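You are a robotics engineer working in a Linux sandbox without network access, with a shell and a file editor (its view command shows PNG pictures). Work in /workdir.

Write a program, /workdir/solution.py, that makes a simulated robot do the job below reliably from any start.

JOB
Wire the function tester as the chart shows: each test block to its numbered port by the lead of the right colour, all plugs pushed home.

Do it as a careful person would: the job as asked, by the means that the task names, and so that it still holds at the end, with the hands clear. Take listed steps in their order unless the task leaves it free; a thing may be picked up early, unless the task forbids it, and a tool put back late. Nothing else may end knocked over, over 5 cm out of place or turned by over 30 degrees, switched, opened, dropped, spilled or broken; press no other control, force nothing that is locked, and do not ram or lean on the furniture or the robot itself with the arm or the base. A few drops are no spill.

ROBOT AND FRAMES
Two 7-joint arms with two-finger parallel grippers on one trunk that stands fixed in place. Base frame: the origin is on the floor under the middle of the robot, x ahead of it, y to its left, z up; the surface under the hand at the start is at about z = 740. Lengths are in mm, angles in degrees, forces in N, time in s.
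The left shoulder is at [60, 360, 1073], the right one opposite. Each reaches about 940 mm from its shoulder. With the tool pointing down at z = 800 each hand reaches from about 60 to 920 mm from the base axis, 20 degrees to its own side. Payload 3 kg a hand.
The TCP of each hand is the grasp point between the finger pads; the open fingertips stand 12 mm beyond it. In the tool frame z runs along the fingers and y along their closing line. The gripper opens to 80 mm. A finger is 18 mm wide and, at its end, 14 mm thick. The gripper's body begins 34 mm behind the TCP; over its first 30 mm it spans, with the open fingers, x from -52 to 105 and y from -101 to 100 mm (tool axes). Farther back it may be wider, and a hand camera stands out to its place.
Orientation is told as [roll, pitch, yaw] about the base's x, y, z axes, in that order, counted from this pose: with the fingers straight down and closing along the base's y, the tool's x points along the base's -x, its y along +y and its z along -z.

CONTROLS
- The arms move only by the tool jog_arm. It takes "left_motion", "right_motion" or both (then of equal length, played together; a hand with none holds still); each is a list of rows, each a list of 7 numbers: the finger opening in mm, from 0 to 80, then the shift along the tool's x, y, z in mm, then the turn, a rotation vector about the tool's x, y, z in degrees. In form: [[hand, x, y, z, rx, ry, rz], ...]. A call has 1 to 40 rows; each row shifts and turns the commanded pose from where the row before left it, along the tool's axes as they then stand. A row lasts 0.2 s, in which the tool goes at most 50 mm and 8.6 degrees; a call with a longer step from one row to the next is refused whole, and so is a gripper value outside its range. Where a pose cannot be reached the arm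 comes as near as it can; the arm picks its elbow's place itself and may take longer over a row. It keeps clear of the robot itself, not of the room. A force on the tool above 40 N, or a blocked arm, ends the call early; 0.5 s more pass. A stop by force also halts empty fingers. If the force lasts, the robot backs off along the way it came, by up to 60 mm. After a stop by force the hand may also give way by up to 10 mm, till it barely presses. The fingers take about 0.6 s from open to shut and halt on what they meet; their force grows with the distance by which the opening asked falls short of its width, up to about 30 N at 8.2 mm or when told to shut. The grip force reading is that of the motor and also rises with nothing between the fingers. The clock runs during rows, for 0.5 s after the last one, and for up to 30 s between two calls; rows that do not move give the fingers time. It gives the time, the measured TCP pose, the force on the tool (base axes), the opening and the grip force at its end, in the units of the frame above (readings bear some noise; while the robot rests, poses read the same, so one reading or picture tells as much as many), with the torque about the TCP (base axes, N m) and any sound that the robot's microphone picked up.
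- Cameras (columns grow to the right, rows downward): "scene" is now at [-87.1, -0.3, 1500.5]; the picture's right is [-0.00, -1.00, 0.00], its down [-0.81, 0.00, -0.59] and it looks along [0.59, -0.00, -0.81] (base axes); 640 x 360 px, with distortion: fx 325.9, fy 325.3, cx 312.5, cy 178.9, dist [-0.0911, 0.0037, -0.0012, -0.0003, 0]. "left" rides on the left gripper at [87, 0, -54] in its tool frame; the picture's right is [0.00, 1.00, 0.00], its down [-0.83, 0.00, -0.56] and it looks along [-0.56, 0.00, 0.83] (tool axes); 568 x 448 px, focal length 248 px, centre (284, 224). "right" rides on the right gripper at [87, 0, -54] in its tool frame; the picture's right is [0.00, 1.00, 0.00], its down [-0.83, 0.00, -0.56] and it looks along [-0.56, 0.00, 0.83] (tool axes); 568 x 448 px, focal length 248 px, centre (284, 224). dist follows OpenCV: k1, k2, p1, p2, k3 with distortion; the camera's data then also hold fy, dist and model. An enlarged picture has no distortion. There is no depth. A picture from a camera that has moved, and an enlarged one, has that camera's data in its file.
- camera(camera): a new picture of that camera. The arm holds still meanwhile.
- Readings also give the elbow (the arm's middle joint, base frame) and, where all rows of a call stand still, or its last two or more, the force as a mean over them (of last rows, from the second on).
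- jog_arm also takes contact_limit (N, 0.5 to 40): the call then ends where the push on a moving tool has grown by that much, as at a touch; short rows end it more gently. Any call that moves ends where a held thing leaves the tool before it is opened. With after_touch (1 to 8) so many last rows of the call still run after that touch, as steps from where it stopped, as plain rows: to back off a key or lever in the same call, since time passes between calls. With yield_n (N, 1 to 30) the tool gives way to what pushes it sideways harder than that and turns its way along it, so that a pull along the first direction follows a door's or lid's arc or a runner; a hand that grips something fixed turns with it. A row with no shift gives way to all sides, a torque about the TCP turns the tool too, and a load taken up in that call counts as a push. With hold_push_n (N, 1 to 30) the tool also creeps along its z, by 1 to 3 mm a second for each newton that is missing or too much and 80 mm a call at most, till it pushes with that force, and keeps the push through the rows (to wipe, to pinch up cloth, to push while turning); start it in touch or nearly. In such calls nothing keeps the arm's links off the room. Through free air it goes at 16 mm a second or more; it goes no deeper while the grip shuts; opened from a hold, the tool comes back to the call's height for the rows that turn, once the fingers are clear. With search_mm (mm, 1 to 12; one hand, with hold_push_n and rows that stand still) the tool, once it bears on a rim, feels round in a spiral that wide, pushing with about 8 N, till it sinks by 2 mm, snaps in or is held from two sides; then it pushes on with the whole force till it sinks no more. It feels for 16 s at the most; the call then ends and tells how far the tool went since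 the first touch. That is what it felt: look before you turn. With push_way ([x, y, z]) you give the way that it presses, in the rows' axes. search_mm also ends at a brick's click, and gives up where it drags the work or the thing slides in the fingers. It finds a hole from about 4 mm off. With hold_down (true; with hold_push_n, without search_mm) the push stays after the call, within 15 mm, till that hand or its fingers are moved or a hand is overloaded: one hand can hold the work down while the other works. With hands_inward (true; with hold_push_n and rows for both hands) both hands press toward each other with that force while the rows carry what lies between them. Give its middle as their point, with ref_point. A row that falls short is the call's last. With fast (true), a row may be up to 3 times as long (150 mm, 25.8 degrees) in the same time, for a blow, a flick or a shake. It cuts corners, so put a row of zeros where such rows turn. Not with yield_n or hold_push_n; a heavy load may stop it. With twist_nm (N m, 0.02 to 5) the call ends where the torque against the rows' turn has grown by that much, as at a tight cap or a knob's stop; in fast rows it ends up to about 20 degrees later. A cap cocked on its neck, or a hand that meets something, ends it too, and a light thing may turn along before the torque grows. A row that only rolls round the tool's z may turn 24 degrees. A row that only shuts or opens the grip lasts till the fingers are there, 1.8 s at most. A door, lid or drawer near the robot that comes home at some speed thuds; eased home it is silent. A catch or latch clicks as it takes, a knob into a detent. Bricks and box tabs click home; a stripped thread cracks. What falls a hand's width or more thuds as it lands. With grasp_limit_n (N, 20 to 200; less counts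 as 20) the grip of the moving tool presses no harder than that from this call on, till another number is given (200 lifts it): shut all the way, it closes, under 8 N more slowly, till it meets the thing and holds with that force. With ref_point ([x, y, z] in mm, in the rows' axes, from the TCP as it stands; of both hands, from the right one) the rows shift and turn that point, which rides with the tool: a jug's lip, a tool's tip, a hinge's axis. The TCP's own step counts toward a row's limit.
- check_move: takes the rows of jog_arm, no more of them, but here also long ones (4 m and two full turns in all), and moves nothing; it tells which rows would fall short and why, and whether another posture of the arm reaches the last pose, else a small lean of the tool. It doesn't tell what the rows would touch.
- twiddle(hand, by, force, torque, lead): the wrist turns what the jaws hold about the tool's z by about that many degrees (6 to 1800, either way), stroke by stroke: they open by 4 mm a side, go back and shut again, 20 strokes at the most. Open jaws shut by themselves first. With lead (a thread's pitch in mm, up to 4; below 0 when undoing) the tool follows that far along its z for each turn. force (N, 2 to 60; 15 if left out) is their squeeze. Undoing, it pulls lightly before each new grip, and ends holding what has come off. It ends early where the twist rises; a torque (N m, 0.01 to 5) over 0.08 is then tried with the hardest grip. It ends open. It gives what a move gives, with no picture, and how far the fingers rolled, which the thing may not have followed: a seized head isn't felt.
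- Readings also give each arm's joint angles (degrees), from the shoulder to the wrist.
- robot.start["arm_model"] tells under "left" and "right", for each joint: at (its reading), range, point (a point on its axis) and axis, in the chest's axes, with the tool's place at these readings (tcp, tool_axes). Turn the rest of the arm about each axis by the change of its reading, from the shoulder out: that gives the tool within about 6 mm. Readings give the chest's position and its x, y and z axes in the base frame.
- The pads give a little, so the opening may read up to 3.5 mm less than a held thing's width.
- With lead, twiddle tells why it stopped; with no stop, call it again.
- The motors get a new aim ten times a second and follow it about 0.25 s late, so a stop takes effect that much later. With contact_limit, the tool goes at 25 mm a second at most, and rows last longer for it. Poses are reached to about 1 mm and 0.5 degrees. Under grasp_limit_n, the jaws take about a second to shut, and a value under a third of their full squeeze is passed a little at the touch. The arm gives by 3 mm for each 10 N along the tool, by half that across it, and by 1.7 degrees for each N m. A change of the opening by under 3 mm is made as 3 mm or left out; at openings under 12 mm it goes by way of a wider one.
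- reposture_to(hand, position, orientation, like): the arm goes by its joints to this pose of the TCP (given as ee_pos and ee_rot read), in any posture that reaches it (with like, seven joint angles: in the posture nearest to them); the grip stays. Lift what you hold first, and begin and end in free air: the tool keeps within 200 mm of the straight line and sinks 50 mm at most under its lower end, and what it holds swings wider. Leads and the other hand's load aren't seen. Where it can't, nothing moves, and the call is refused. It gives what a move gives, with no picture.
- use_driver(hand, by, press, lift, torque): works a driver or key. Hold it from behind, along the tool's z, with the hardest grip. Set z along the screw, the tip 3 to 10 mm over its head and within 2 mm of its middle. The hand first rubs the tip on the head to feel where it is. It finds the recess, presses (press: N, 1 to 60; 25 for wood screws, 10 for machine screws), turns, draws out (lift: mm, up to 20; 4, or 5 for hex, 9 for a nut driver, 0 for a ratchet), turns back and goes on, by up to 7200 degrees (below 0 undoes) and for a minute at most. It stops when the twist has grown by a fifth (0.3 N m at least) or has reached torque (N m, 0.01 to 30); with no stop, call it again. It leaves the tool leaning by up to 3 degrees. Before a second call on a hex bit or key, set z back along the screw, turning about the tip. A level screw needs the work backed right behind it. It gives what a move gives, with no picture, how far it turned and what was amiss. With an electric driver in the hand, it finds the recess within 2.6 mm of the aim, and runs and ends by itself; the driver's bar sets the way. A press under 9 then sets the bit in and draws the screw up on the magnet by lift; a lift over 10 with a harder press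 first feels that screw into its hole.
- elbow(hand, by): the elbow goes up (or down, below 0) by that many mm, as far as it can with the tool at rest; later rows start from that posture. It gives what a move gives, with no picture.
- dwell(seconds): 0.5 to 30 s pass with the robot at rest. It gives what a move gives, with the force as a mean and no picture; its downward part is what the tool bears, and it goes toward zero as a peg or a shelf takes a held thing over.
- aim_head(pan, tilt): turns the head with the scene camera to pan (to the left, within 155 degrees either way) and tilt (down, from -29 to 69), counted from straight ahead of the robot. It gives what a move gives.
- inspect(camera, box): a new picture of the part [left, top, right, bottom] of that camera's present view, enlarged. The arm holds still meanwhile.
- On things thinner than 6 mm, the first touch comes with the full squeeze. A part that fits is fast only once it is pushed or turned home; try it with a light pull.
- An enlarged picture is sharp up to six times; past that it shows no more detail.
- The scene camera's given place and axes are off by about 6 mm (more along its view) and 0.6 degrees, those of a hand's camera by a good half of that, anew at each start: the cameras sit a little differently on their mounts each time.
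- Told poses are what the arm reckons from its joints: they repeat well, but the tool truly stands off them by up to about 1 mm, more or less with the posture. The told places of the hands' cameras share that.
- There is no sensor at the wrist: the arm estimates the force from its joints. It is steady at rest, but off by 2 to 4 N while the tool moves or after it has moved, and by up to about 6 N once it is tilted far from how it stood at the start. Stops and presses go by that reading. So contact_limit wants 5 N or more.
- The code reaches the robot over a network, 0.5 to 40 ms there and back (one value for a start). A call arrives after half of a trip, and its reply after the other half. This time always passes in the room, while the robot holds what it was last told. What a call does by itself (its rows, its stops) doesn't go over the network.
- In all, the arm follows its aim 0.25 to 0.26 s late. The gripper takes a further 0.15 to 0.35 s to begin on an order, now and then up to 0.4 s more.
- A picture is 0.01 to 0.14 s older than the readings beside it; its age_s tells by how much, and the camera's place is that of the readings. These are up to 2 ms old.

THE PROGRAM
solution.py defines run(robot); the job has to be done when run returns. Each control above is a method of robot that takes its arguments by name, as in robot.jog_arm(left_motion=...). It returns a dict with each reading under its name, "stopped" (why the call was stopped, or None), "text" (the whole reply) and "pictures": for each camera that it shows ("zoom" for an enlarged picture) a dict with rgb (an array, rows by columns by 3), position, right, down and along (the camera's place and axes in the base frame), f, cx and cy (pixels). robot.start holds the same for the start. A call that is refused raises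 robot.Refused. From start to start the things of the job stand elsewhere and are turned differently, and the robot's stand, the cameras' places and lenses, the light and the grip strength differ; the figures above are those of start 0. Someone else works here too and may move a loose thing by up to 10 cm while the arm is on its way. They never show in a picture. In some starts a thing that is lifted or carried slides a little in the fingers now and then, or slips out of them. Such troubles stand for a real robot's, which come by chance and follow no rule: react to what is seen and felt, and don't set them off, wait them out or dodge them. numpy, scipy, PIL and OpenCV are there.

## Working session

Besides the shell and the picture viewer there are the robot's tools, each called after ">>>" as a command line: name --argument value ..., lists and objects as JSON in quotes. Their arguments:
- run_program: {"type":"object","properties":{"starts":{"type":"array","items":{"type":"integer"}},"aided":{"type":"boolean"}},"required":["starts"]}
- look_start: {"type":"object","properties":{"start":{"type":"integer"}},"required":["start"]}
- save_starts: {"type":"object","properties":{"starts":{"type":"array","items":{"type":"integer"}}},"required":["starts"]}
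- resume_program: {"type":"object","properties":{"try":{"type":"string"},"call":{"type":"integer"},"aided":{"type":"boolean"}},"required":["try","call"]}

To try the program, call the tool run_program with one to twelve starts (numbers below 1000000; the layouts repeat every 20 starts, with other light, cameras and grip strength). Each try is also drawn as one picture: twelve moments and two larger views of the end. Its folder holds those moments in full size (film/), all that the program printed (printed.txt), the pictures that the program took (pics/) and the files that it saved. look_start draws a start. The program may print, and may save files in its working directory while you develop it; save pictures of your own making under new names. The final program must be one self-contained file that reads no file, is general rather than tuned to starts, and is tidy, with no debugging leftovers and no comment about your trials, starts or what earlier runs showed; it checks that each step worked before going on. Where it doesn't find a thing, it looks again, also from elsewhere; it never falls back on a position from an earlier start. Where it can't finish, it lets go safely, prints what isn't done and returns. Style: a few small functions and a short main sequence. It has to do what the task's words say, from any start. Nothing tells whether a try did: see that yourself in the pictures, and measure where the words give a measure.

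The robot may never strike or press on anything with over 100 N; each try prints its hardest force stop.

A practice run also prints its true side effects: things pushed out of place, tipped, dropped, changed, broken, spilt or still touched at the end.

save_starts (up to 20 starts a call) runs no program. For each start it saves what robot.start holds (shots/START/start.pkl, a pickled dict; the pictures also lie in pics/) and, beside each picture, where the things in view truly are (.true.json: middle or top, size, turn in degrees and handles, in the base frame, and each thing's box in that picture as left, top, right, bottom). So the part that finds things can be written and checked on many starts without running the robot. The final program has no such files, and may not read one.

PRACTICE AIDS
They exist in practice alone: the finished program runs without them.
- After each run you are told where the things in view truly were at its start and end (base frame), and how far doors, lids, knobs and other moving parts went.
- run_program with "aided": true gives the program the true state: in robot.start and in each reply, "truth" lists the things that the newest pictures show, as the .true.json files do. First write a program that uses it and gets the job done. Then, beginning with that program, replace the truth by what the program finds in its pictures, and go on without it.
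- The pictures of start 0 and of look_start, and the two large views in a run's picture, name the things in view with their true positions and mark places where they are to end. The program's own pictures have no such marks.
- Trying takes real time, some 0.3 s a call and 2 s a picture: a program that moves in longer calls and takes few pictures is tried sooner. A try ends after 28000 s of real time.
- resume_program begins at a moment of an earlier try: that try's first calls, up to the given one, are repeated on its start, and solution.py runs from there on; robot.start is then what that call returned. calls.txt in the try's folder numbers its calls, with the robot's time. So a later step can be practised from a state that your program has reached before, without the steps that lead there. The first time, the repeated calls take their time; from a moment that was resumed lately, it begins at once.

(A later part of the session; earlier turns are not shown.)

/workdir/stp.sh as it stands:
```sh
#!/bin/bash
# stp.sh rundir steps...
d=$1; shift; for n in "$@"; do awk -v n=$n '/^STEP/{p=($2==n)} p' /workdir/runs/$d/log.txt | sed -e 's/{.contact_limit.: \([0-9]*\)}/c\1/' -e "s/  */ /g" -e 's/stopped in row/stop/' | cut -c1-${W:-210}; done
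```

View /workdir/tmp/a.png

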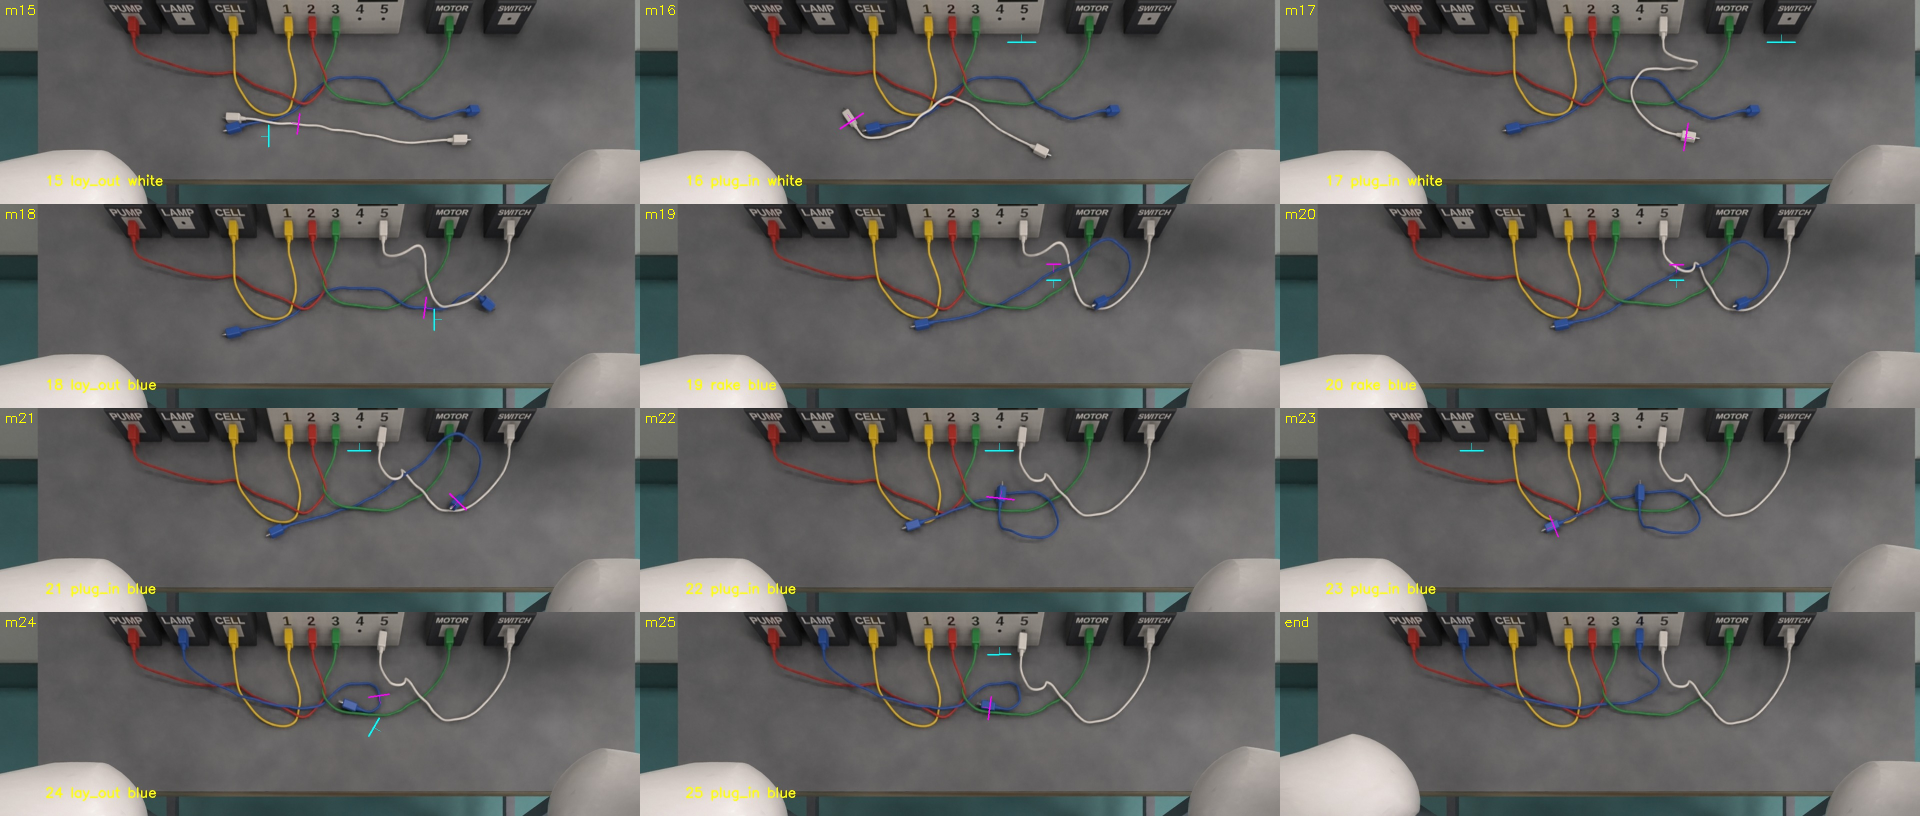

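```bash
cd /workdir; for x in "303 21" "303 22" "319 33" "312 29" "300 28" "304 10"; do set -- $x; W=270 ./stp.sh 019_start$1 $2 | grep -E "STEP|FIT|c23" | sed -e 's/\[[-0-9 ]*\] stop/ stop/' -e 's/ (.*as was as[ked]*//' ; echo; done
```

```text
STEP 21 plug_in blue 6 left cost 248 open 18 [ 401.8 -222.7 19.9] 136 15.0 -> [504.1 -25.2 48. ] 0 gap 120 0.4s
 FIT b 3.2 -8.9 t101.5 roll 0
 942s l 20 c23 [500.6 -24.9 47.5] 0 9 w 14.2 F [2.2 0.1 0.7]  stop 14 HELD b 2.4 -0.1 -9.5 t96
 FIT b 3.2 -8.9 t101.1 roll 0
 954s l 20 c23 [500.9 -24.8 47.8] 0 8 w 14.1 F [ 0.4 -0.8 0.1]  stop 13 HELD b 3.1 -0.2 -9.8 t95
 FIT b 3.0 -9.2 t101.6 roll 0
 965s l 20 c23 [496.3 -27.8 46.9] 0 9 w 14.1 F [-0.2 -1.4 0.6]  stop 12 HELD b 2.7 -0.2 -9.9 t97
 FIT b 2.5 -8.6 t101.8 roll 0
 977s l 20 c23 [501.2 -24.6 47.6] 0 9 w 14.1 F [ 1.1 -5.3 -4.1]  stop 15 HELD b 2.8 -0.4 -9.6 t96
 FIT b 2.6 -9.0 t100.5 roll 0
 990s l 20 c23 [501. -24.3 47.7] 0 8 w 14.1 F [ 0.8 -3. 2.7]  stop 15 HELD b 3.0 -0.7 -9.7 t95
 FIT b 2.9 -9.1 t101.3 roll 0
 1002s l 20 c23 [496.2 -28.7 49.8] 0 7 w 14.1 F [-0.4 -1.2 0.7]  stop 12 HELD b 2.8 -0.3 -9.8 t95

STEP 22 plug_in blue 6 right cost 224 open 28 [408.9 -28. 15.4] -6 15.0 -> [504.1 -25.2 48. ] 0 gap 112 0.4s
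 FIT b 8.6 -3.8 t103.9 roll 45
 1053s r 20 c23 [496.1 -24.8 43.1] 0 7 w 14.2 F [-1.6 -1.1 0.9]  stop 14 HELD b 6.9 -0.2 -6.1 t97
 FIT b 7.4 -4.7 t104.1 roll 0
 1066s r 20 c23 [497. -24.9 43.3] 0 7 w 14.2 F [0.6 1. 1.5]  stop 15 HELD b 7.0 -0.1 -5.3 t96
 FIT b 7.8 -5.1 t103.4 roll 0
 1077s r 20 c23 [497. -25.2 44. ] 0 6 w 14.2 F [0.1 3.4 0.4]  stop 15 HELD b 7.0 0.2 -6.0 t95
 FIT b 7.8 -4.8 t103.4 roll 0
 1088s r 20 c23 [491.8 -21.7 45.7] 0 7 w 14.2 F [-0.8 0.3 0.1]  stop 12 HELD b 7.2 -0.4 -5.7 t97
 FIT b 7.7 -5.0 t104.2 roll 0
 1099s r 20 c23 [495.7 -24.5 43. ] 0 6 w 14.2 F [-1.7 -2. 1. ]  stop 14 HELD b 7.3 -0.5 -6.0 t97
 FIT b 7.7 -5.0 t104.6 roll 0
 1109s r 20 c23 [492.2 -28. 46. ] 0 6 w 14.2 F [-2.3 -0.5 0.1]  stop 12 HELD b 6.8 -0.0 -6.0 t97

STEP 33 plug_in white 7 left cost 272 open 28 [336. 358.8 15.4] 98 15.0 -> [554.3 -70. 48. ] 0 gap 235 0.5s
 FIT w 5.2 -3.8 t75.4 roll 0
 1185s l 20 c23 [547.6 -70. 42.1] 0 30 w 14.3 F [-2.7 -0.7 -1.6]  stop 14 HELD w 5.4 0.0 -4.1 t96
 FIT w 5.2 -3.9 t74.4 roll 0
 1196s l 20 c23 [547.1 -70.3 42.1] 0 30 w 14.3 F [-2. 0.7 -0.1]  stop 14 HELD w 5.9 0.3 -4.1 t96
 FIT w 6.0 -3.1 t73.9 roll 0
 1207s l 20 c23 [543. -73. 39.9] 0 31 w 14.2 F [-2.8 1.9 -0.5]  stop 13 HELD w 6.0 0.0 -3.9 t97
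 FIT w 5.8 -3.1 t72.9 roll 0
 1219s l 20 c23 [546.7 -69.5 41.2] 0 32 w 14.2 F [-0.9 -1.4 -2.1]  stop 15 HELD w 6.3 -0.5 -4.2 t98
 FIT w 6.0 -3.0 t73.2 roll 0
 1230s l 20 c23 [546.3 -69.9 40.9] 0 32 w 14.2 F [-2.2 -1.2 2.1]  stop 15 HELD w 5.7 -0.1 -3.9 t98
 FIT w 6.0 -2.0 t74.3 roll 0
 1241s l 20 c23 [543.2 -72.7 42.6] 0 31 w 14.2 F [-3.4 1.1 0.4]  stop 12 HELD w 5.8 0.7 -4.6 t98

STEP 29 plug_in blue 6 right cost 274 open 28 [ 467.2 -285.3 15.4] -81 15.0 -> [555.8 -25.1 48. ] 0 gap 105 0.5s
 FIT b 5.7 -6.9 t89.1 roll 0
 1065s r 20 c23 [545.8 -24.6 47.1] 0 15 w 14.4 F [-7.5 -0.4 3.3]  stop 15 HELD b 5.2 -0.4 -8.1 t91
 FIT b 5.5 -6.5 t87.7 roll 0
 1078s r 20 c23 [545.6 -24.7 45.8] 0 17 w 14.4 F [-5.4 2.9 2.6]  stop 15 HELD b 5.4 -0.3 -6.8 t93
 FIT b 5.4 -6.1 t87.8 roll 0
 1089s r 20 c23 [542.4 -26.1 45. ] 0 17 w 14.4 F [-3.6 2.6 2.8]  stop 13 HELD b 5.6 0.1 -8.0 t93
 FIT b 5.4 -6.5 t88.1 roll 0
 1099s r 20 c23 [542.9 -21.7 48.9] 0 17 w 14.4 F [-1.9 1.3 -0.2]  stop 12 HELD b 5.1 -0.3 -7.9 t93
 FIT b 5.5 -6.4 t87.9 roll 0
 1110s r 20 c23 [542.9 -22.3 44.7] 0 17 w 14.4 F [-4.8 2. 2.1]  stop 13 HELD b 5.1 0.3 -7.7 t93
 FIT b 5.5 -6.4 t86.1 roll 0
 1121s r 20 c23 [552.2 -25.3 46.1] 1 18 w 14.4 F [ 2.5 5.7 -4.5]  stop 16 heard: snap HELD b 4.8 0.2 -7.1 t94

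STEP 28 plug_in white 9 left cost 282 open 28 [368.2 40.1 15.4] 136 15.0 -> [ 504.9 -308.7 48. ] 0 gap 153 0.5s
 FIT w 2.5 -7.1 t86.0 roll 0
 1094s l 20 c23 [ 501.4 -309.4 46.5] 0 19 w 14.2 F [ 0.1 -0.8 1.5]  stop 16 HELD w 3.6 -0.6 -8.5 t94
 FIT w 2.1 -7.3 t84.2 roll 0
 1105s l 20 c23 [ 501.1 -309.5 46.3] 0 20 w 14.2 F [-1.1 -0.9 -1.1]  stop 14 HELD w 2.9 -0.5 -8.3 t94
 FIT w 2.1 -7.1 t85.7 roll 0
 1117s l 20 c23 [ 496. -310.2 46.2] 1 19 w 14.2 F [-6.2 6. 4.9]  stop 13 HELD w 3.0 -0.8 -8.2 t94
 FIT w 2.0 -7.4 t85.6 roll 0
 1128s l 20 c23 [ 505.6 -309.3 47.2] 0 18 w 14.2 F [-1.7 0.6 0.3]  stop 19 heard: snap HELD w 2.4 -0.7 -8.2 t92

STEP 10 plug_in red 4 right cost 257 open 28 [ 360.6 -437.5 15.4] -121 15.0 -> [554.4 14.5 48. ] 0 gap 211 0.5s
 FIT r 4.9 -6.2 t75.6 roll 0
 460s r 20 c23 [545.1 15.2 42.3] 0 29 w 14.5 F [-1.4 0.2 -2.1]  stop 15 HELD r 7.9 -0.2 -5.3 t99
 FIT r 4.7 -6.1 t72.4 roll 0
 471s r 20 c23 [544.7 15.3 41.8] 0 32 w 14.5 F [-1.1 0.4 -2.1]  stop 14 HELD r 7.3 -0.3 -5.8 t100
 FIT r 4.3 -8.2 t78.2 roll 0
 483s r 20 c23 [551.5 14.8 45. ] 0 27 w 14.5 F [ 1.4 2. -0.4]  stop 18 heard: snap HELD r 6.5 0.2 -6.0 t94
```

```bash
cd /workdir && ls && wc -l src/* && cat src/10_head.py src/40_hand.py
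```

```text
base.py
e1.py
e2.py
e3.py
ed.py
fake.py
fits.py
held.py
ins.py
maps.py
mk.sh
mkd.sh
mkheld.py
mkx.sh
ms.sh
pics
runs
sheet.py
shots
sm.py
solution.py
src
st2.py
st3.py
start0
stops.py
stp.sh
surv
t_cal.py
t_dbg.py
t_first.py
t_held.py
t_held2.py
t_held3.py
t_lay.py
t_map.py
t_plan.py
t_read.py
t_tr.py
t_v.py
t_w1.py
t_w2.py
t_w3.py
t_white.py
tmp
util.py
viz.py
x_cal.py
x_dev.py
x_pre.py
x_t1.py
x_t2.py
x_t3.py
   70 src/10_head.py
  100 src/20_pictures.py
  134 src/30_reading.py
  148 src/40_hand.py
   67 src/50_calibrate.py
  145 src/60_map.py
   45 src/65_held.py
  255 src/70_plan.py
  144 src/80_steps.py
   69 src/90_main.py
 1177 total
"""Wire the function tester as its chart shows.

The head camera reads the chart and the labels, the hand cameras measure the sockets. Then, looking
anew before every step, the robot lays out plugs that it cannot grip where they lie, and carries the
others to their sockets, looks how each sits in the fingers and pushes it home. Last, it pushes all again.

Lengths are in mm, angles in degrees, all in the base frame. A heading is a direction seen from above.
"""
from contextlib import suppress
from dataclasses import dataclass
from functools import lru_cache
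from itertools import product

import cv2
import numpy as np
from scipy import ndimage
from scipy.optimize import least_squares, linear_sum_assignment, minimize
from scipy.sparse import coo_matrix, csgraph
from scipy.spatial import KDTree
from scipy.spatial.transform import Rotation

UP = np.array([0.0, 0.0, 1.0])
TABLE = 740.0
SOCKET_HEIGHT, FIXTURE_HEIGHT = 40.0, 102.0
BODY, THICK, PIN, BOOT, CORD = 27.0, 15.0, 10.0, 11.0, 5.0
GRIP_BACK, GRIP_LEAN, GRIP_OPENING, NARROW_OPENING = 3.5, 15.0, 28, 18
PLUG_WIDTHS, CORD_WIDTHS = (11.0, 21.5), (0.8, 9.0)
CARRY, PINCH_CLEARANCE, LONGEST_LIFT, DISTRUST = 90.0, 1.0, 160.0, 1000.0
GENTLE, PUSH = 7, 23
HEAD_VIEWS, MOST_STEPS = ((0, 47), (6, 43), (-6, 51), (12, 47)), 70
HUES = {'red': 0, 'yellow': 48, 'green': 135, 'blue': 218}
COLOURS = [*HUES, 'white']
SIDES = {'left': 1, 'right': -1}


class Failed(Exception):
    """A step did not work."""


def unit(heading):
    return np.array([np.cos(np.radians(heading)), np.sin(np.radians(heading)), 0.0])


def heading_of(way):
    return float(np.degrees(np.arctan2(way[1], way[0])))


def wrap(angle):
    return (angle + 180.0) % 360.0 - 180.0


def at_height(point, height):
    return np.array([point[0], point[1], TABLE + height])


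def apart(a, b):
    """Distance seen from above."""
    return np.linalg.norm((np.asarray(a) - b)[..., :2], axis=-1)


def lack(value, wanted):
    return np.clip(wanted - value, 0, None)


def descend(misfit, start, steps, tolerance):
    """The values near `start` for which the misfit is least."""
    simplex = start + np.vstack([np.zeros(len(steps)), np.diag(steps)])
    return minimize(misfit, start, method='Nelder-Mead', options={'initial_simplex': simplex, 'xatol': 0.1, 'fatol': tolerance}).x


# ---------------------------------------------------------------- the hands

@dataclass
class Pose:
    """A place of the TCP. The hand's camera side faces `heading` and is raised by `lean`."""
    point: np.ndarray
    heading: float
    lean: float

    @property
    def axes(self):
        ahead, c, s = unit(self.heading), np.cos(np.radians(self.lean)), np.sin(np.radians(self.lean))
        return np.column_stack([c * ahead + s * UP, unit(self.heading - 90), s * ahead - c * UP])

    def shifted(self, by):
        return Pose(self.point + by, self.heading, self.lean)

    def at_height(self, height):
        return Pose(at_height(self.point, height), self.heading, self.lean)

    def distance(self, other):
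        """How far off the other pose is, with a degree counted as a millimetre."""
        return np.linalg.norm([*(self.point - other.point), self.heading - other.heading, self.lean - other.lean])

    def toward(self, other, share):
        return Pose(*(a + share * (b - a) for a, b in zip(vars(self).values(), vars(other).values())))


class Hand:
    LENS = np.array([87.0, 0.0, -54.0])

    def __init__(self, robot, side):
        self.robot, self.side, self.sign = robot, side, SIDES[side]
        self.camera = Camera(robot, side)
        self.shoulder = np.array([60.0, 360.0 * self.sign, 1073.0])
        self.home = Pose(np.array([380.0, 540.0 * self.sign, 1060.0]), 180.0 * self.sign, 0.0)
        self.pose, self.opening, self.rest_posture = self.home, 80.0, None
        self.read(robot.start)

    def read(self, reply):
        self.reply = reply
        self.width, self.force = reply[f'{self.side}_width'], np.array(reply[f'{self.side}_wrist_force'])
        self.joints = np.array(reply[f'{self.side}_joint angles'])
        turn = Rotation.from_euler('xyz', reply[f'{self.side}_ee_rot'], degrees=True)
        self.axes = turn.as_matrix() @ np.diag([-1.0, 1.0, -1.0])
        heading = self.pose.heading + wrap(heading_of(self.axes[:, 0]) - self.pose.heading)
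        self.pose = Pose(np.array(reply[f'{self.side}_ee_pos']), heading, np.degrees(np.arcsin(self.axes[2, 0])))
        return reply

    def route(self, poses, step, turn):
        """The rows that lead through the poses, each with the pose that it ends in."""
        last, point, axes = self.pose, self.pose.point, self.axes
        for goal in poses:
            swing = np.hypot(goal.heading - last.heading, goal.lean - last.lean)
            tip = np.degrees(Rotation.from_matrix(axes.T @ last.axes).magnitude())
            count = int(max(np.linalg.norm(goal.point - last.point) / step, (swing + tip) / turn)) + 1
            for i in range(1, count + 1):
                pose = last.toward(goal, i / count)
                lag = Rotation.from_matrix(last.axes.T @ self.axes).as_rotvec() * (last is self.pose)
                aim = pose.axes @ Rotation.from_rotvec(lag * (1 - i / count)).as_matrix()
                twist = Rotation.from_matrix(axes.T @ aim).as_rotvec(degrees=True)
                yield [self.opening, *map(float, axes.T @ (pose.point - point)), *map(float, twist)], pose
                point, axes = pose.point, aim
            last = goal

    def turned(self, heading, point):
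        """That heading, counted the way round in which this arm's wrist gets there over that point."""
        middle = heading_of(point - self.shoulder) + 152 * self.sign
        return middle + wrap(heading - middle)

    def strain(self, point):
        """A cost for working far from the shoulder, or close under it."""
        return 0.1 * apart(point, self.shoulder) + lack(apart(point, self.shoulder), 370)

    def reaches(self, *poses):
        rows = [row for row, _ in self.route(poses, 150.0, 30.0)]
        return 'every row is in reach' in self.robot.check_move(**{f'{self.side}_motion': rows})

    def jog(self, rows, **options):
        try:
            return self.read(self.robot.jog_arm(**{f'{self.side}_motion': rows}, **options))
        except self.robot.Refused as reason:
            raise Failed(f'a move of the {self.side} hand was refused') from reason

    def move(self, *poses, step=40.0, **options):
        """Go through the poses; tells whether the hand got to the last one."""
        route = list(self.route(poses, step, 8.0))
        for first in range(0, len(route), 18):
            rows, ends = zip(*route[first:first + 18])
            self.pose = ends[len(ends) // 2]
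            if self.jog(list(rows), **options)['stopped']:
                return False
        return self.pose.distance(poses[-1]) < 5

    def go(self, *poses):
        """Go through free air."""
        if not self.move(*poses) and (self.reply['stopped'] or not self.move(poses[-1])):
            raise Failed(f'the {self.side} hand did not get where it was sent')

    def ease(self, *poses):
        """Go gently, stopping at every touch or tug; after one, go on only as long as that gains way."""
        for pose in poses:
            left = np.inf
            while not self.move(pose, contact_limit=GENTLE) and self.pose.distance(pose) > 5.5:
                before, left = left, self.pose.distance(pose)
                if before - left < 8:
                    raise Failed(f'the {self.side} hand is held back')

    def settle(self, pose):
        """Take out what is left of the way to a pose close by."""
        for _ in range(2):
            if np.linalg.norm(self.pose.point - pose.point) > 0.8:
                self.move(pose, contact_limit=GENTLE)

    def lower(self, pose):
        """Come down to the table; tells whether the fingers got there, or came to rest on something."""
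        self.ease(pose.at_height(CARRY - 25), pose.shifted(13 * UP))
        self.settle(pose.shifted(13 * UP))
        self.move(pose, step=1.5, contact_limit=GENTLE)
        return self.pose.point[2] - pose.point[2] < 2

    def still(self, rows):
        return [[self.opening] + [0.0] * 6] * rows

    def grip(self, opening):
        self.opening = float(opening)
        self.jog(self.still(3))

    def viewpoint(self, lens, heading, lean):
        """The pose that puts the camera at `lens`."""
        pose = Pose(lens, heading, lean)
        return pose.shifted(-pose.axes @ self.LENS)

    def park(self):
        """Up and out to the side, into the posture from which every errand starts."""
        if self.pose.point[2] < TABLE + 140:
            self.move(self.pose.at_height(150))
        arrived = self.move(self.home)
        if self.rest_posture is None:
            self.rest_posture = self.joints
        elif not arrived or abs(self.joints - self.rest_posture).max() > 25:
            with suppress(self.robot.Refused):
                reply = self.robot.reposture_to(hand=self.side, position=self.home.point.tolist(),
                                                orientation=[0, 0, 0], like=self.rest_posture.tolist())
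                self.pose = self.home
                self.read(reply)
```

```bash
cd /workdir && cat src/70_plan.py
```

```text
# ---------------------------------------------------------------- what to do next

@dataclass
class End:
    """A loose end of a lead: its plug if that shows, its cord from there on, and the socket that it is for."""
    colour: str
    plug: Plug
    course: np.ndarray
    socket: int
    eye: np.ndarray


@dataclass
class Step:
    """Something that a hand can do with an end: from `pose` by way of `via` to `goal`."""
    cost: float
    action: object
    hand: Hand
    end: End
    opening: float
    pose: Pose
    via: Pose
    goal: Pose


@lru_cache
def hand_outline(opening):
    """Points on the fingers, the body and the camera of a hand, in its tool frame."""
    lines = []
    for x, y in product((-1, 1), repeat=2):
        lines += [[(9 * x, y * opening / 2, 12), (9 * x, y * (opening / 2 + 14), 12), (11 * x, y * (opening / 2 + 26), -23)],
                  [(18 * x, 101 * y, -35), (32 * x, 101 * y, -95), (45 * x, 0, -113)],
                  [(-18, 16 * y, -35), (-52, 16 * y, -45), (-52, 16 * y, -81)],
                  [(32, 13 * y, -80), (73, 13 * y, -64), (92, 13 * y, -50), (105, 13 * y, -65)]]
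        lines += [[(half * x, 0, z), (half * x, 101 * y, z)] for half, z in ((3, -35), (10, -35), (18, -35), (23, -55), (27, -75))]
    return np.vstack([np.linspace(a, b, int(np.linalg.norm(np.subtract(a, b)) / 9) + 2)
                      for line in lines for a, b in zip(line, line[1:])])


def over_table(point, heading, lean, clearance):
    """The pose over that point in which the fingertips clear the table by so much."""
    tip = 12 * np.cos(np.radians(lean)) + 9 * abs(np.sin(np.radians(lean)))
    return Pose(at_height(point, tip + clearance), heading, lean)


class Bench:
    """The fixture, the wiring that is asked for, and how far it has come."""

    def __init__(self, wall, wiring, blocks, ports):
        self.wall, self.wiring, self.seated, self.setbacks = wall, wiring, set(), []
        self.axes = np.column_stack([wall.right, wall.inward, UP])
        self.boxes = [self.box(wall.sockets[ports].mean(0), 127, 0, 150, 103)]
        for socket in wall.sockets[blocks]:
            self.boxes += [self.box(socket, 39, 0, 62, 77), self.box(socket, 32, 10, 55, 106)]

    def box(self, point, half_width, near, far, height):
        return at_height(point, 0) @ self.axes + [[-half_width, near, -50], [half_width, far, height]]

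    def room(self, pose, opening):
        """How far a hand in that pose stays from the fixture and the seated plugs."""
        boxes = np.array(self.boxes + [self.box(self.wall.sockets[s], 9, -40, 0, 48) for s in self.seated])
        points = ((pose.point + hand_outline(opening) @ pose.axes.T) @ self.axes)[:, None]
        return np.maximum(boxes[:, 0] - points, points - boxes[:, 1]).max(-1).min()

    def least_gap(self, points):
        """How far from the wall things are to be laid, for the hand to have room beside them."""
        aside = abs((points[:, None] - self.wall.sockets[list(self.seated)]) @ self.wall.right)
        return 135 + 25 * (aside < 55).any(1)

    def distrust(self, action, point):
        """An extra cost for doing again what has failed at that place."""
        return 0.6 * DISTRUST * sum(step.action is action and apart(step.pose.point, point) < 35 for step in self.setbacks)

    def loose(self):
        """The colours of the leads that are not yet plugged in at both ends, as one text."""
        return ', '.join(colour for colour, sockets in self.wiring.items() if not self.seated.issuperset(sockets))

    def partner(self, end):
        """The socket of the lead's other end."""
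        return sum(self.wiring[end.colour]) - end.socket

    def drags(self, end):
        """Whether plugging this end in first would drag the other plug along, in among the other cords."""
        return self.partner(end) not in self.seated and apart(self.wall.sockets[end.socket], end.course[-1]) > 5 * len(end.course) + 5

    def ends(self, table, colour):
        """The loose ends of that lead."""
        sockets = [socket for socket in self.wiring[colour] if socket not in self.seated]
        plugs = [plug for plug in table.plugs(colour) if self.wall.gap(plug.point) > 12
                 or all(apart(plug.point, self.wall.sockets[socket]) > 45 for socket in self.seated)][:len(sockets)]
        ends = [(plug, table.trace(colour, plug.point - (BODY / 2 + BOOT) * unit(plug.heading))) for plug in plugs]
        if len(ends) == 1 and len(sockets) == 2:
            ends.append((None, ends[0][1][::-1]))
        elif not ends and len(sockets) == 1 and table.own(colour).any():
            ends.append((None, table.trace(colour, self.wall.sockets[sum(self.wiring[colour]) - sockets[0]])[::-1]))
        ends.sort(key=lambda end: end[1][0] @ self.wall.right)
        return [End(colour, *end, socket, table.eye) for end, socket in zip(ends, sockets)]

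    def before(self, socket, gap, height):
        """A pose in front of that socket."""
        return Pose(at_height(self.wall.sockets[socket] - gap * self.wall.inward, height), self.wall.heading, GRIP_LEAN)

    def seat(self, socket):
        """The pose of a hand that holds a plug which is home in that socket."""
        return self.before(socket, BODY / 2 + GRIP_BACK, SOCKET_HEIGHT + 8)


def grip_pose(plug, heading, clearance):
    return over_table(plug.point - GRIP_BACK * unit(heading), heading, GRIP_LEAN, clearance)


def plug_grip(table, clearances, plug, heading):
    """The opening and the pose that take the plug, or None if it is boxed in.

    Where cords lie beside it, the fingers stay on top of them and open so little that none gets in between.
    """
    cords, plugs, _ = clearances
    ahead, middle = unit(plug.heading), plug.point - GRIP_BACK * unit(plug.heading)
    pads = at_height(middle, CORD / 2) + np.linspace(-22, 22, 15)[:, None] * unit(plug.heading + 90)
    spine = plug.point + np.linspace(-20, 8, 15)[:, None] * ahead + 5 * UP
    if table.at(cords, pads).min() > 11 and table.at(cords, spine).min() > 1:
        return GRIP_OPENING, grip_pose(plug, heading, 1.5)
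    if table.at(plugs, pads[2:-2] + 5 * UP).min() > 12 and table.at(cords, spine).min() > 1:
        return NARROW_OPENING, grip_pose(plug, heading, CORD + 1)


def plugging_steps(bench, table, clearances, end, hand):
    """The way to carry the plug to its socket, if it can be taken as it lies."""
    grip = end.plug and plug_grip(table, clearances, end.plug, hand.turned(end.plug.heading, end.plug.point))
    if grip and abs(grip[1].heading) < 200 and bench.room(grip[1], GRIP_OPENING) > 3:
        (opening, pose), seat = grip, bench.seat(end.socket)
        cost = (hand.strain(seat.point) + hand.strain(pose.point) + 0.5 * apart(seat.point, end.course[-1])
                + bench.distrust(plug_in, pose.point))
        yield Step(cost, plug_in, hand, end, opening, pose, bench.before(end.socket, 90, CARRY), seat)


def cord_places(end):
    """Places along the cord: their distance from the plug's middle, the point and the heading toward the plug."""
    for i in range(3, len(end.course) - 10, 2):
        yield BODY / 2 + BOOT + 5 * i, end.course[i], heading_of(end.course[i - 3] - end.course[i + 3])


def best_pinch(bench, table, clearances, end, hand, flip):
    """The best way to take the cord, with the camera toward the plug or (flip) away from it.

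    Near the wall the hand only has room if the fingers close at a skew to the cord.
    """
    ways = []
    for length, point, heading in cord_places(end):
        cost = 0.6 * abs(length - 55) + np.clip(length - 105, 0, 120) + hand.strain(point) + bench.distrust(lay_out, point)
        for skew, lean in product((0, 25, -25, 40, -40, 50, -50, 60, -60), (0, 9, -9)):
            pose = over_table(point, hand.turned(heading + skew + flip, point), lean, PINCH_CLEARANCE)
            to_wall = unit(heading + skew) @ bench.wall.inward
            if abs(pose.heading) < 235 and bench.wall.gap(point) > 30:
                ways.append((cost + 0.7 * abs(skew) + abs(lean) + 20 * to_wall, pose, skew, length))
    for cost, pose, skew, length in sorted(ways, key=lambda way: way[0]):
        cos, sin, _ = unit(abs(skew))
        opening = round(2 * (7 + 9 * sin) / cos)
        pads = at_height(pose.point, CORD / 2) + np.linspace(-1, 1, 15)[:, None] * (opening / 2 + 7) * unit(pose.heading + 90)
        cords, plugs, own = (table.at(clearance, pads) for clearance in clearances)
        if cords.min() > 11.5 and plugs.min() > 16 and own[[0, -1]].min() > 10.5 and bench.room(pose, opening) > 3:
            return cost, opening, pose, pose.heading - skew, length


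def free_place(bench, table, clearances, end, heading, length):
    """Where to put down a cord, held that far from its plug, so that the plug lies free; and the plug's heading there.

    A short end is laid with the heading asked for; a long one trails, and so points back to where it came from.
    The cord behind the hand is neither to be pushed nor to drag its other plug far, and is to keep off other plugs.
    """
    cords, plugs, _ = clearances
    places = table.sheet.points[::8, ::8].reshape(-1, 3)
    back = at_height(end.plug.point if end.plug else end.course[0], CORD / 2) - places
    moved = np.linalg.norm(back, axis=1) + 1e-6
    ways = back / moved[:, None] if length > LONGEST_LIFT else np.tile(unit(heading), (len(places), 1))
    holds = places - length * ways
    behind = end.course[int((length - BODY / 2 - BOOT) / 5):]
    tail = behind[:40][-1]
    pads = places + np.linspace(-25, 25, 6)[:, None, None] * np.cross(UP, ways)
    inside = ndimage.distance_transform_edt(np.pad(table.valid, 1))[1:-1, 1:-1]
    cost = 0.4 * moved + 10 * lack(moved, 45) + 8 * lack(table.at(cords, pads).min(0), 18) + 3 * lack(table.at(cords, holds), 15)
    cost += 1.5 * lack(apart(holds, tail), apart(behind[0], tail) - 10) + lack(5 * len(behind) + 80, apart(holds, behind[-1]))
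    cost += 3 * lack((holds - tail) @ unit(heading_of(behind[0] - tail)), apart(behind[0], tail) / 2)
    cost += 3 * lack(table.at(plugs, np.linspace(holds, tail, 8)[1:5]).min(0), 25)
    for points, from_plugs in ((places, 45), (holds, 25)):
        cost += 10 * (lack(table.at(plugs, points), from_plugs) + lack(table.at(inside, points), 45)
                      + lack(bench.wall.gap(points), bench.least_gap(points)))
    if bench.partner(end) in bench.seated:
        boot = bench.wall.sockets[bench.partner(end)] - (BODY + BOOT) * bench.wall.inward
        farthest = np.maximum(apart(holds, boot), apart(places - 60 * ways, boot) * (length <= LONGEST_LIFT))
        cost += 50 * lack(5 * len(behind) - 85, farthest)
    return holds[cost.argmin()], heading_of(ways[cost.argmin()])


def laying_steps(bench, table, clearances, end, hand):
    """Ways to take the end by its cord and lay it in a free place, along the wall if it can be lifted."""
    wanted = bench.wall.heading + 90 * np.sign(bench.partner(end) - end.socket)
    for flip in (0, 180):
        pinch = best_pinch(bench, table, clearances, end, hand, flip)
        if pinch:
            cost, opening, pose, square, length = pinch
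            turn = np.clip(wrap(wanted + flip - square), -50, 50)
            hold, heading = free_place(bench, table, clearances, end, square + turn - flip, length)
            goal = over_table(hold, square + np.clip(wrap(heading + flip - square), -50, 50), 0, 4)
            lifted = length * (length <= LONGEST_LIFT)
            via = goal.shifted(max(lifted - 60, 0) * unit(heading)).at_height(max(CARRY, 30 + 0.8 * lifted))
            yield Step(cost + lack(180, abs(goal.heading)), lay_out, hand, end, opening, pose, via, goal)


def raking_steps(bench, table, clearances, end, hand):
    """Ways to set the shut fingers down between the wall and the cord, and draw it out."""
    for length, point, heading in cord_places(end):
        draw = 85 - bench.wall.gap(point)
        if draw < 15 or abs(unit(heading) @ bench.wall.inward) > 0.6:
            continue
        path = point - np.linspace(-18, draw + 10, 12)[:, None] * bench.wall.inward
        clutter = sum(lack(table.at(clearance, path), 22).mean() for clearance in clearances[:2])
        cost = 120 + 0.3 * abs(length - 115) + 10 * clutter + hand.strain(point) + bench.distrust(rake, point)
        for behind, (turn, lean) in product((14, 9, 6, 3), ((180, -10), (180, -20), (180, -28), (0, 35), (0, 44))):
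            pose = over_table(point + behind * bench.wall.inward, hand.turned(bench.wall.heading + turn, point), lean, PINCH_CLEARANCE)
            if behind >= 14 - 0.25 * abs(lean) - 6 * (turn == 0) and bench.room(pose, 0) > 1.5:
                goal = pose.shifted(-(draw + behind) * bench.wall.inward)
                yield Step(cost + 8 * max(9 - behind, 0) + abs(lean), rake, hand, end, 0, pose, goal, goal)
                break


def queue(bench, table, leads):
    """The leads in the order in which to wire them: one that is begun, then the uppermost and nearest to the wall."""
    def place(colour):
        course = max((end.course for end in leads[colour]), key=len)
        covered = len(table.lying_on(course) & set(leads) - {colour})
        return bench.wall.gap(course).mean() + 80 * covered - 1000 * bool(bench.seated & set(bench.wiring[colour]))
    return [leads[colour] for colour in sorted(leads, key=place)]


def next_step(bench, table, hands):
    """First clear the foot of the wall; then wire lead after lead, freeing a plug only where it cannot be taken."""
    leads = {colour: ends for colour in COLOURS if (ends := bench.ends(table, colour))}
    clearances = {colour: table.clearances(colour, [leads[other][0].course for other in leads if other != colour])
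                  for colour in leads}
    cramped = [end for ends in leads.values() for end in ends
               if not end.plug or bench.room(grip_pose(end.plug, end.plug.heading, 1.5), GRIP_OPENING) <= 3]
    freeing = (laying_steps, raking_steps)
    order = queue(bench, table, leads)
    order = [[end for end in ends if not bench.drags(end)] for ends in order] + order
    stages = [(cramped, freeing), *product(order, ((plugging_steps,), freeing))]
    for most in DISTRUST * np.array([1, 2, 3, 5, np.inf]):
        for ends, kinds in stages:
            steps = [step for end, kind, hand in product(ends, kinds, hands)
                     for step in kind(bench, table, clearances[end.colour], end, hand) if step.cost < most]
            for step in sorted(steps, key=lambda step: step.cost)[:12]:
                if step.hand.reaches(step.pose.at_height(150), step.pose, step.via, step.goal):
                    return step
```

```bash
cd /workdir && cat src/80_steps.py src/90_main.py
```

```text
# ---------------------------------------------------------------- the steps

def look_down(step, wall):
    """Bring the hand over its pose; the map of what lies there now."""
    step.hand.opening = float(step.opening)
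    step.hand.go(step.pose.at_height(150), step.pose.at_height(CARRY))
    picture = step.hand.camera.look()
    sheet = plan_sheet(at_height(step.pose.point, CORD / 2), step.pose.heading, (120, 120))
    return Map(sheet, *picture.sample(sheet.points), picture.position, wall)


def check_hold(hand, widths):
    if not widths[0] < hand.width < widths[1]:
        raise Failed(f'the {hand.side} hand does not hold what it should')


def take(hand, pose, widths):
    """Come down round the thing and shut the fingers on it."""
    if not hand.lower(pose):
        raise Failed(f'the {hand.side} hand came to rest on something')
    hand.grip(0)
    check_hold(hand, widths)


def let_go(hand, opening):
    """Open a little, and wide once the fingers are over the plugs, so that no cord stays between them."""
    hand.grip(opening)
    hand.move(hand.pose.shifted(25 * UP), step=15)
    hand.grip(80)
    hand.move(hand.pose.at_height(150), step=20)


def put_down(hand, pose, opening):
    """Set what the hand may hold down in that pose, and let go."""
    if hand.opening == 0 and hand.width > 1:
        if apart(hand.pose.point, pose.point) > 5:
            hand.move(hand.pose.at_height(CARRY), pose.at_height(CARRY), contact_limit=GENTLE)
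        hand.move(hand.pose.at_height(pose.point[2] - TABLE + 1), contact_limit=GENTLE)
    let_go(hand, opening)


def take_aim(bench, hand, end):
    """Look at the plug in the hand; the pose that holds it level, with its pin a little before its socket."""
    check_hold(hand, PLUG_WIDTHS)
    hand.camera.look()
    picture = hand.camera.zoom(hand.pose.point + np.array(list(product((-20, 42), (-15, 15), (-8, 25)))) @ hand.axes.T)
    root, level = fit_held(picture, hand.pose, 45 * (hand.width > THICK + 2))
    for more in (0, 2, -2, 4, -4, 6):
        seat = Pose(bench.wall.sockets[end.socket], bench.wall.heading, level + more)
        seat = seat.shifted(-seat.axes @ root)
        if 0 < seat.lean < 60 and seat.point[2] > TABLE + 28 and bench.room(seat, THICK) > 0.5 and hand.reaches(seat):
            return seat.shifted(-(PIN + 12) * bench.wall.inward)
    raise Failed(f'the {end.colour} plug sits askew in the fingers')


def press(hand, wall, way):
    """Push toward the wall till the plug stands firm; tells whether it was heard to snap in."""
    ahead = [0.0, *map(float, 2 * hand.axes.T @ wall.inward), 0.0, 0.0, 0.0]
    return 'snap' in hand.jog([ahead] * (way // 2), contact_limit=PUSH)['text']


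def push_home(bench, step):
    """Push the plug into its socket; where the pin meets the rim, draw back, look again and aim a little beside.

    The socket draws the hand onto its axis, which puts the measured row of sockets right.
    """
    hand, wall = step.hand, bench.wall
    for aside, up in ((0, 0), (0, 0), (2.5, -1.5), (-2.5, 1.5), (-2.5, -2), (2.5, 2)):
        ready = take_aim(bench, hand, step.end).shifted(aside * wall.right + up * UP)
        hand.ease(ready)
        hand.settle(ready)
        check_hold(hand, PLUG_WIDTHS)
        if press(hand, wall, 40):
            wall.sockets += 0.5 * np.clip((hand.pose.point - wall.sockets[step.end.socket]) @ wall.right, -2, 2) * wall.right
            return
        hand.move(hand.pose.shifted((wall.gap(hand.pose.point) - wall.gap(ready.point)) * wall.inward), step=10)
        hand.ease(step.via)
    raise Failed(f'the {step.end.colour} plug did not snap in')


def plug_in(bench, step):
    """Take the plug, carry it before its socket and push it home."""
    hand, colour = step.hand, step.end.colour
    view = look_down(step, bench.wall)
    plugs = [plug for plug in view.plugs(colour)
             if apart(plug.point, step.end.plug.point) < 15 and abs(wrap(plug.heading - step.pose.heading)) < 30]
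    grip = plugs and plug_grip(view, view.clearances(colour), plugs[0], step.pose.heading + wrap(plugs[0].heading - step.pose.heading))
    if not grip or bench.room(grip[1], GRIP_OPENING) < 0:
        raise Failed(f'the {colour} plug does not lie free where it was seen')
    hand.opening, pose = grip
    try:
        take(hand, pose, PLUG_WIDTHS)
        hand.ease(pose.at_height(CARRY), step.via)
        pose = bench.before(step.end.socket, 110, pose.point[2] - TABLE)
        push_home(bench, step)
    except Failed:
        put_down(hand, pose, GRIP_OPENING)
        raise
    bench.seated.add(step.end.socket)
    let_go(hand, GRIP_OPENING)


def lay_out(bench, step):
    """Take the cord near its plug, and lay that end down where the plug can be taken."""
    hand = step.hand
    middle = look_down(step, bench.wall).cord_near(step.end.colour, step.pose.point, step.pose.heading + 90, step.end.eye)
    pose = over_table(middle, step.pose.heading, step.pose.lean, PINCH_CLEARANCE)
    if bench.room(pose, step.opening) < 1:
        pose = step.pose
    try:
        take(hand, pose, CORD_WIDTHS)
        hand.ease(pose.at_height(CARRY), step.via)
        check_hold(hand, CORD_WIDTHS)
    except Failed:
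        put_down(hand, pose, step.opening)
        raise
    hand.move(step.goal, contact_limit=GENTLE)
    let_go(hand, 24)


def rake(bench, step):
    """Draw the cord away from the wall with the shut fingers."""
    hand = step.hand
    hand.opening = 0.0
    hand.go(step.pose.at_height(150), step.pose.at_height(CARRY))
    hand.lower(step.pose)
    hand.ease(step.goal)
    hand.move(step.goal.shifted(4 * bench.wall.inward).at_height(CARRY), step=15)


def press_again(bench, hand, socket):
    """Take a seated plug and push it once more, as a tug on its cord may have drawn it out a little."""
    seat = bench.seat(socket)
    hand.opening = float(GRIP_OPENING)
    hand.go(seat.at_height(150), seat.at_height(CARRY))
    hand.ease(seat)
    hand.grip(0)
    try:
        check_hold(hand, PLUG_WIDTHS)
        press(hand, bench.wall, 24)
    finally:
        let_go(hand, GRIP_OPENING)


# ---------------------------------------------------------------- the job

def read_bench(head, hands):
    """Read the chart and measure the fixture; if that fails, again with the head at other angles."""
    for pan, tilt in HEAD_VIEWS:
        head.robot.aim_head(pan=pan, tilt=tilt)
        head.look()
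        try:
            wall = find_wall(head)
            wiring, blocks, ports = read_wiring(head, wall)
            return Bench(calibrate(head, hands, wall, blocks, ports), wiring, blocks, ports)
        except Failed as reason:
            print(f'Looking again: {reason}.')
    raise Failed('the chart or the sockets cannot be made out, so no lead is plugged in')


def find_step(bench, head, hands):
    """The next step, or None if all plugs are in; if none is found, again with the head at other angles."""
    for pan, tilt in HEAD_VIEWS:
        head.robot.aim_head(pan=pan, tilt=tilt)
        table = survey(head, hands, bench.wall)
        bench.seated -= table.empty(bench.wall.sockets)
        if not bench.loose():
            return None
        if step := next_step(bench, table, hands):
            return step
    raise Failed(f'no hand can get at what is still loose ({bench.loose()})')


def wire(bench, head, hands):
    """Step after step, till all plugs are seen to be in."""
    for _ in range(MOST_STEPS):
        step = find_step(bench, head, hands)
        if step is None:
            return
        try:
            step.action(bench, step)
        except Failed as reason:
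            print(f'Trying otherwise: {reason}.')
            bench.setbacks.append(step)
        step.hand.park()
    raise Failed(f'after many tries some leads are still loose ({bench.loose()})')


def press_all(bench, hands):
    for hand in hands:
        for socket, place in enumerate(bench.wall.sockets):
            if hand is min(hands, key=lambda hand: hand.strain(place)):
                try:
                    press_again(bench, hand, socket)
                except Failed as reason:
                    print(f'A plug was not pushed a second time: {reason}.')
        hand.park()


def run(robot):
    head, hands = Camera(robot, 'scene'), [Hand(robot, side) for side in SIDES]
    for hand in hands:
        hand.park()
    try:
        bench = read_bench(head, hands)
        wire(bench, head, hands)
        press_all(bench, hands)
        wire(bench, head, hands)
        print('All leads are plugged in as the chart shows.')
    except Failed as reason:
        print(f'Not done: {reason}.')
```

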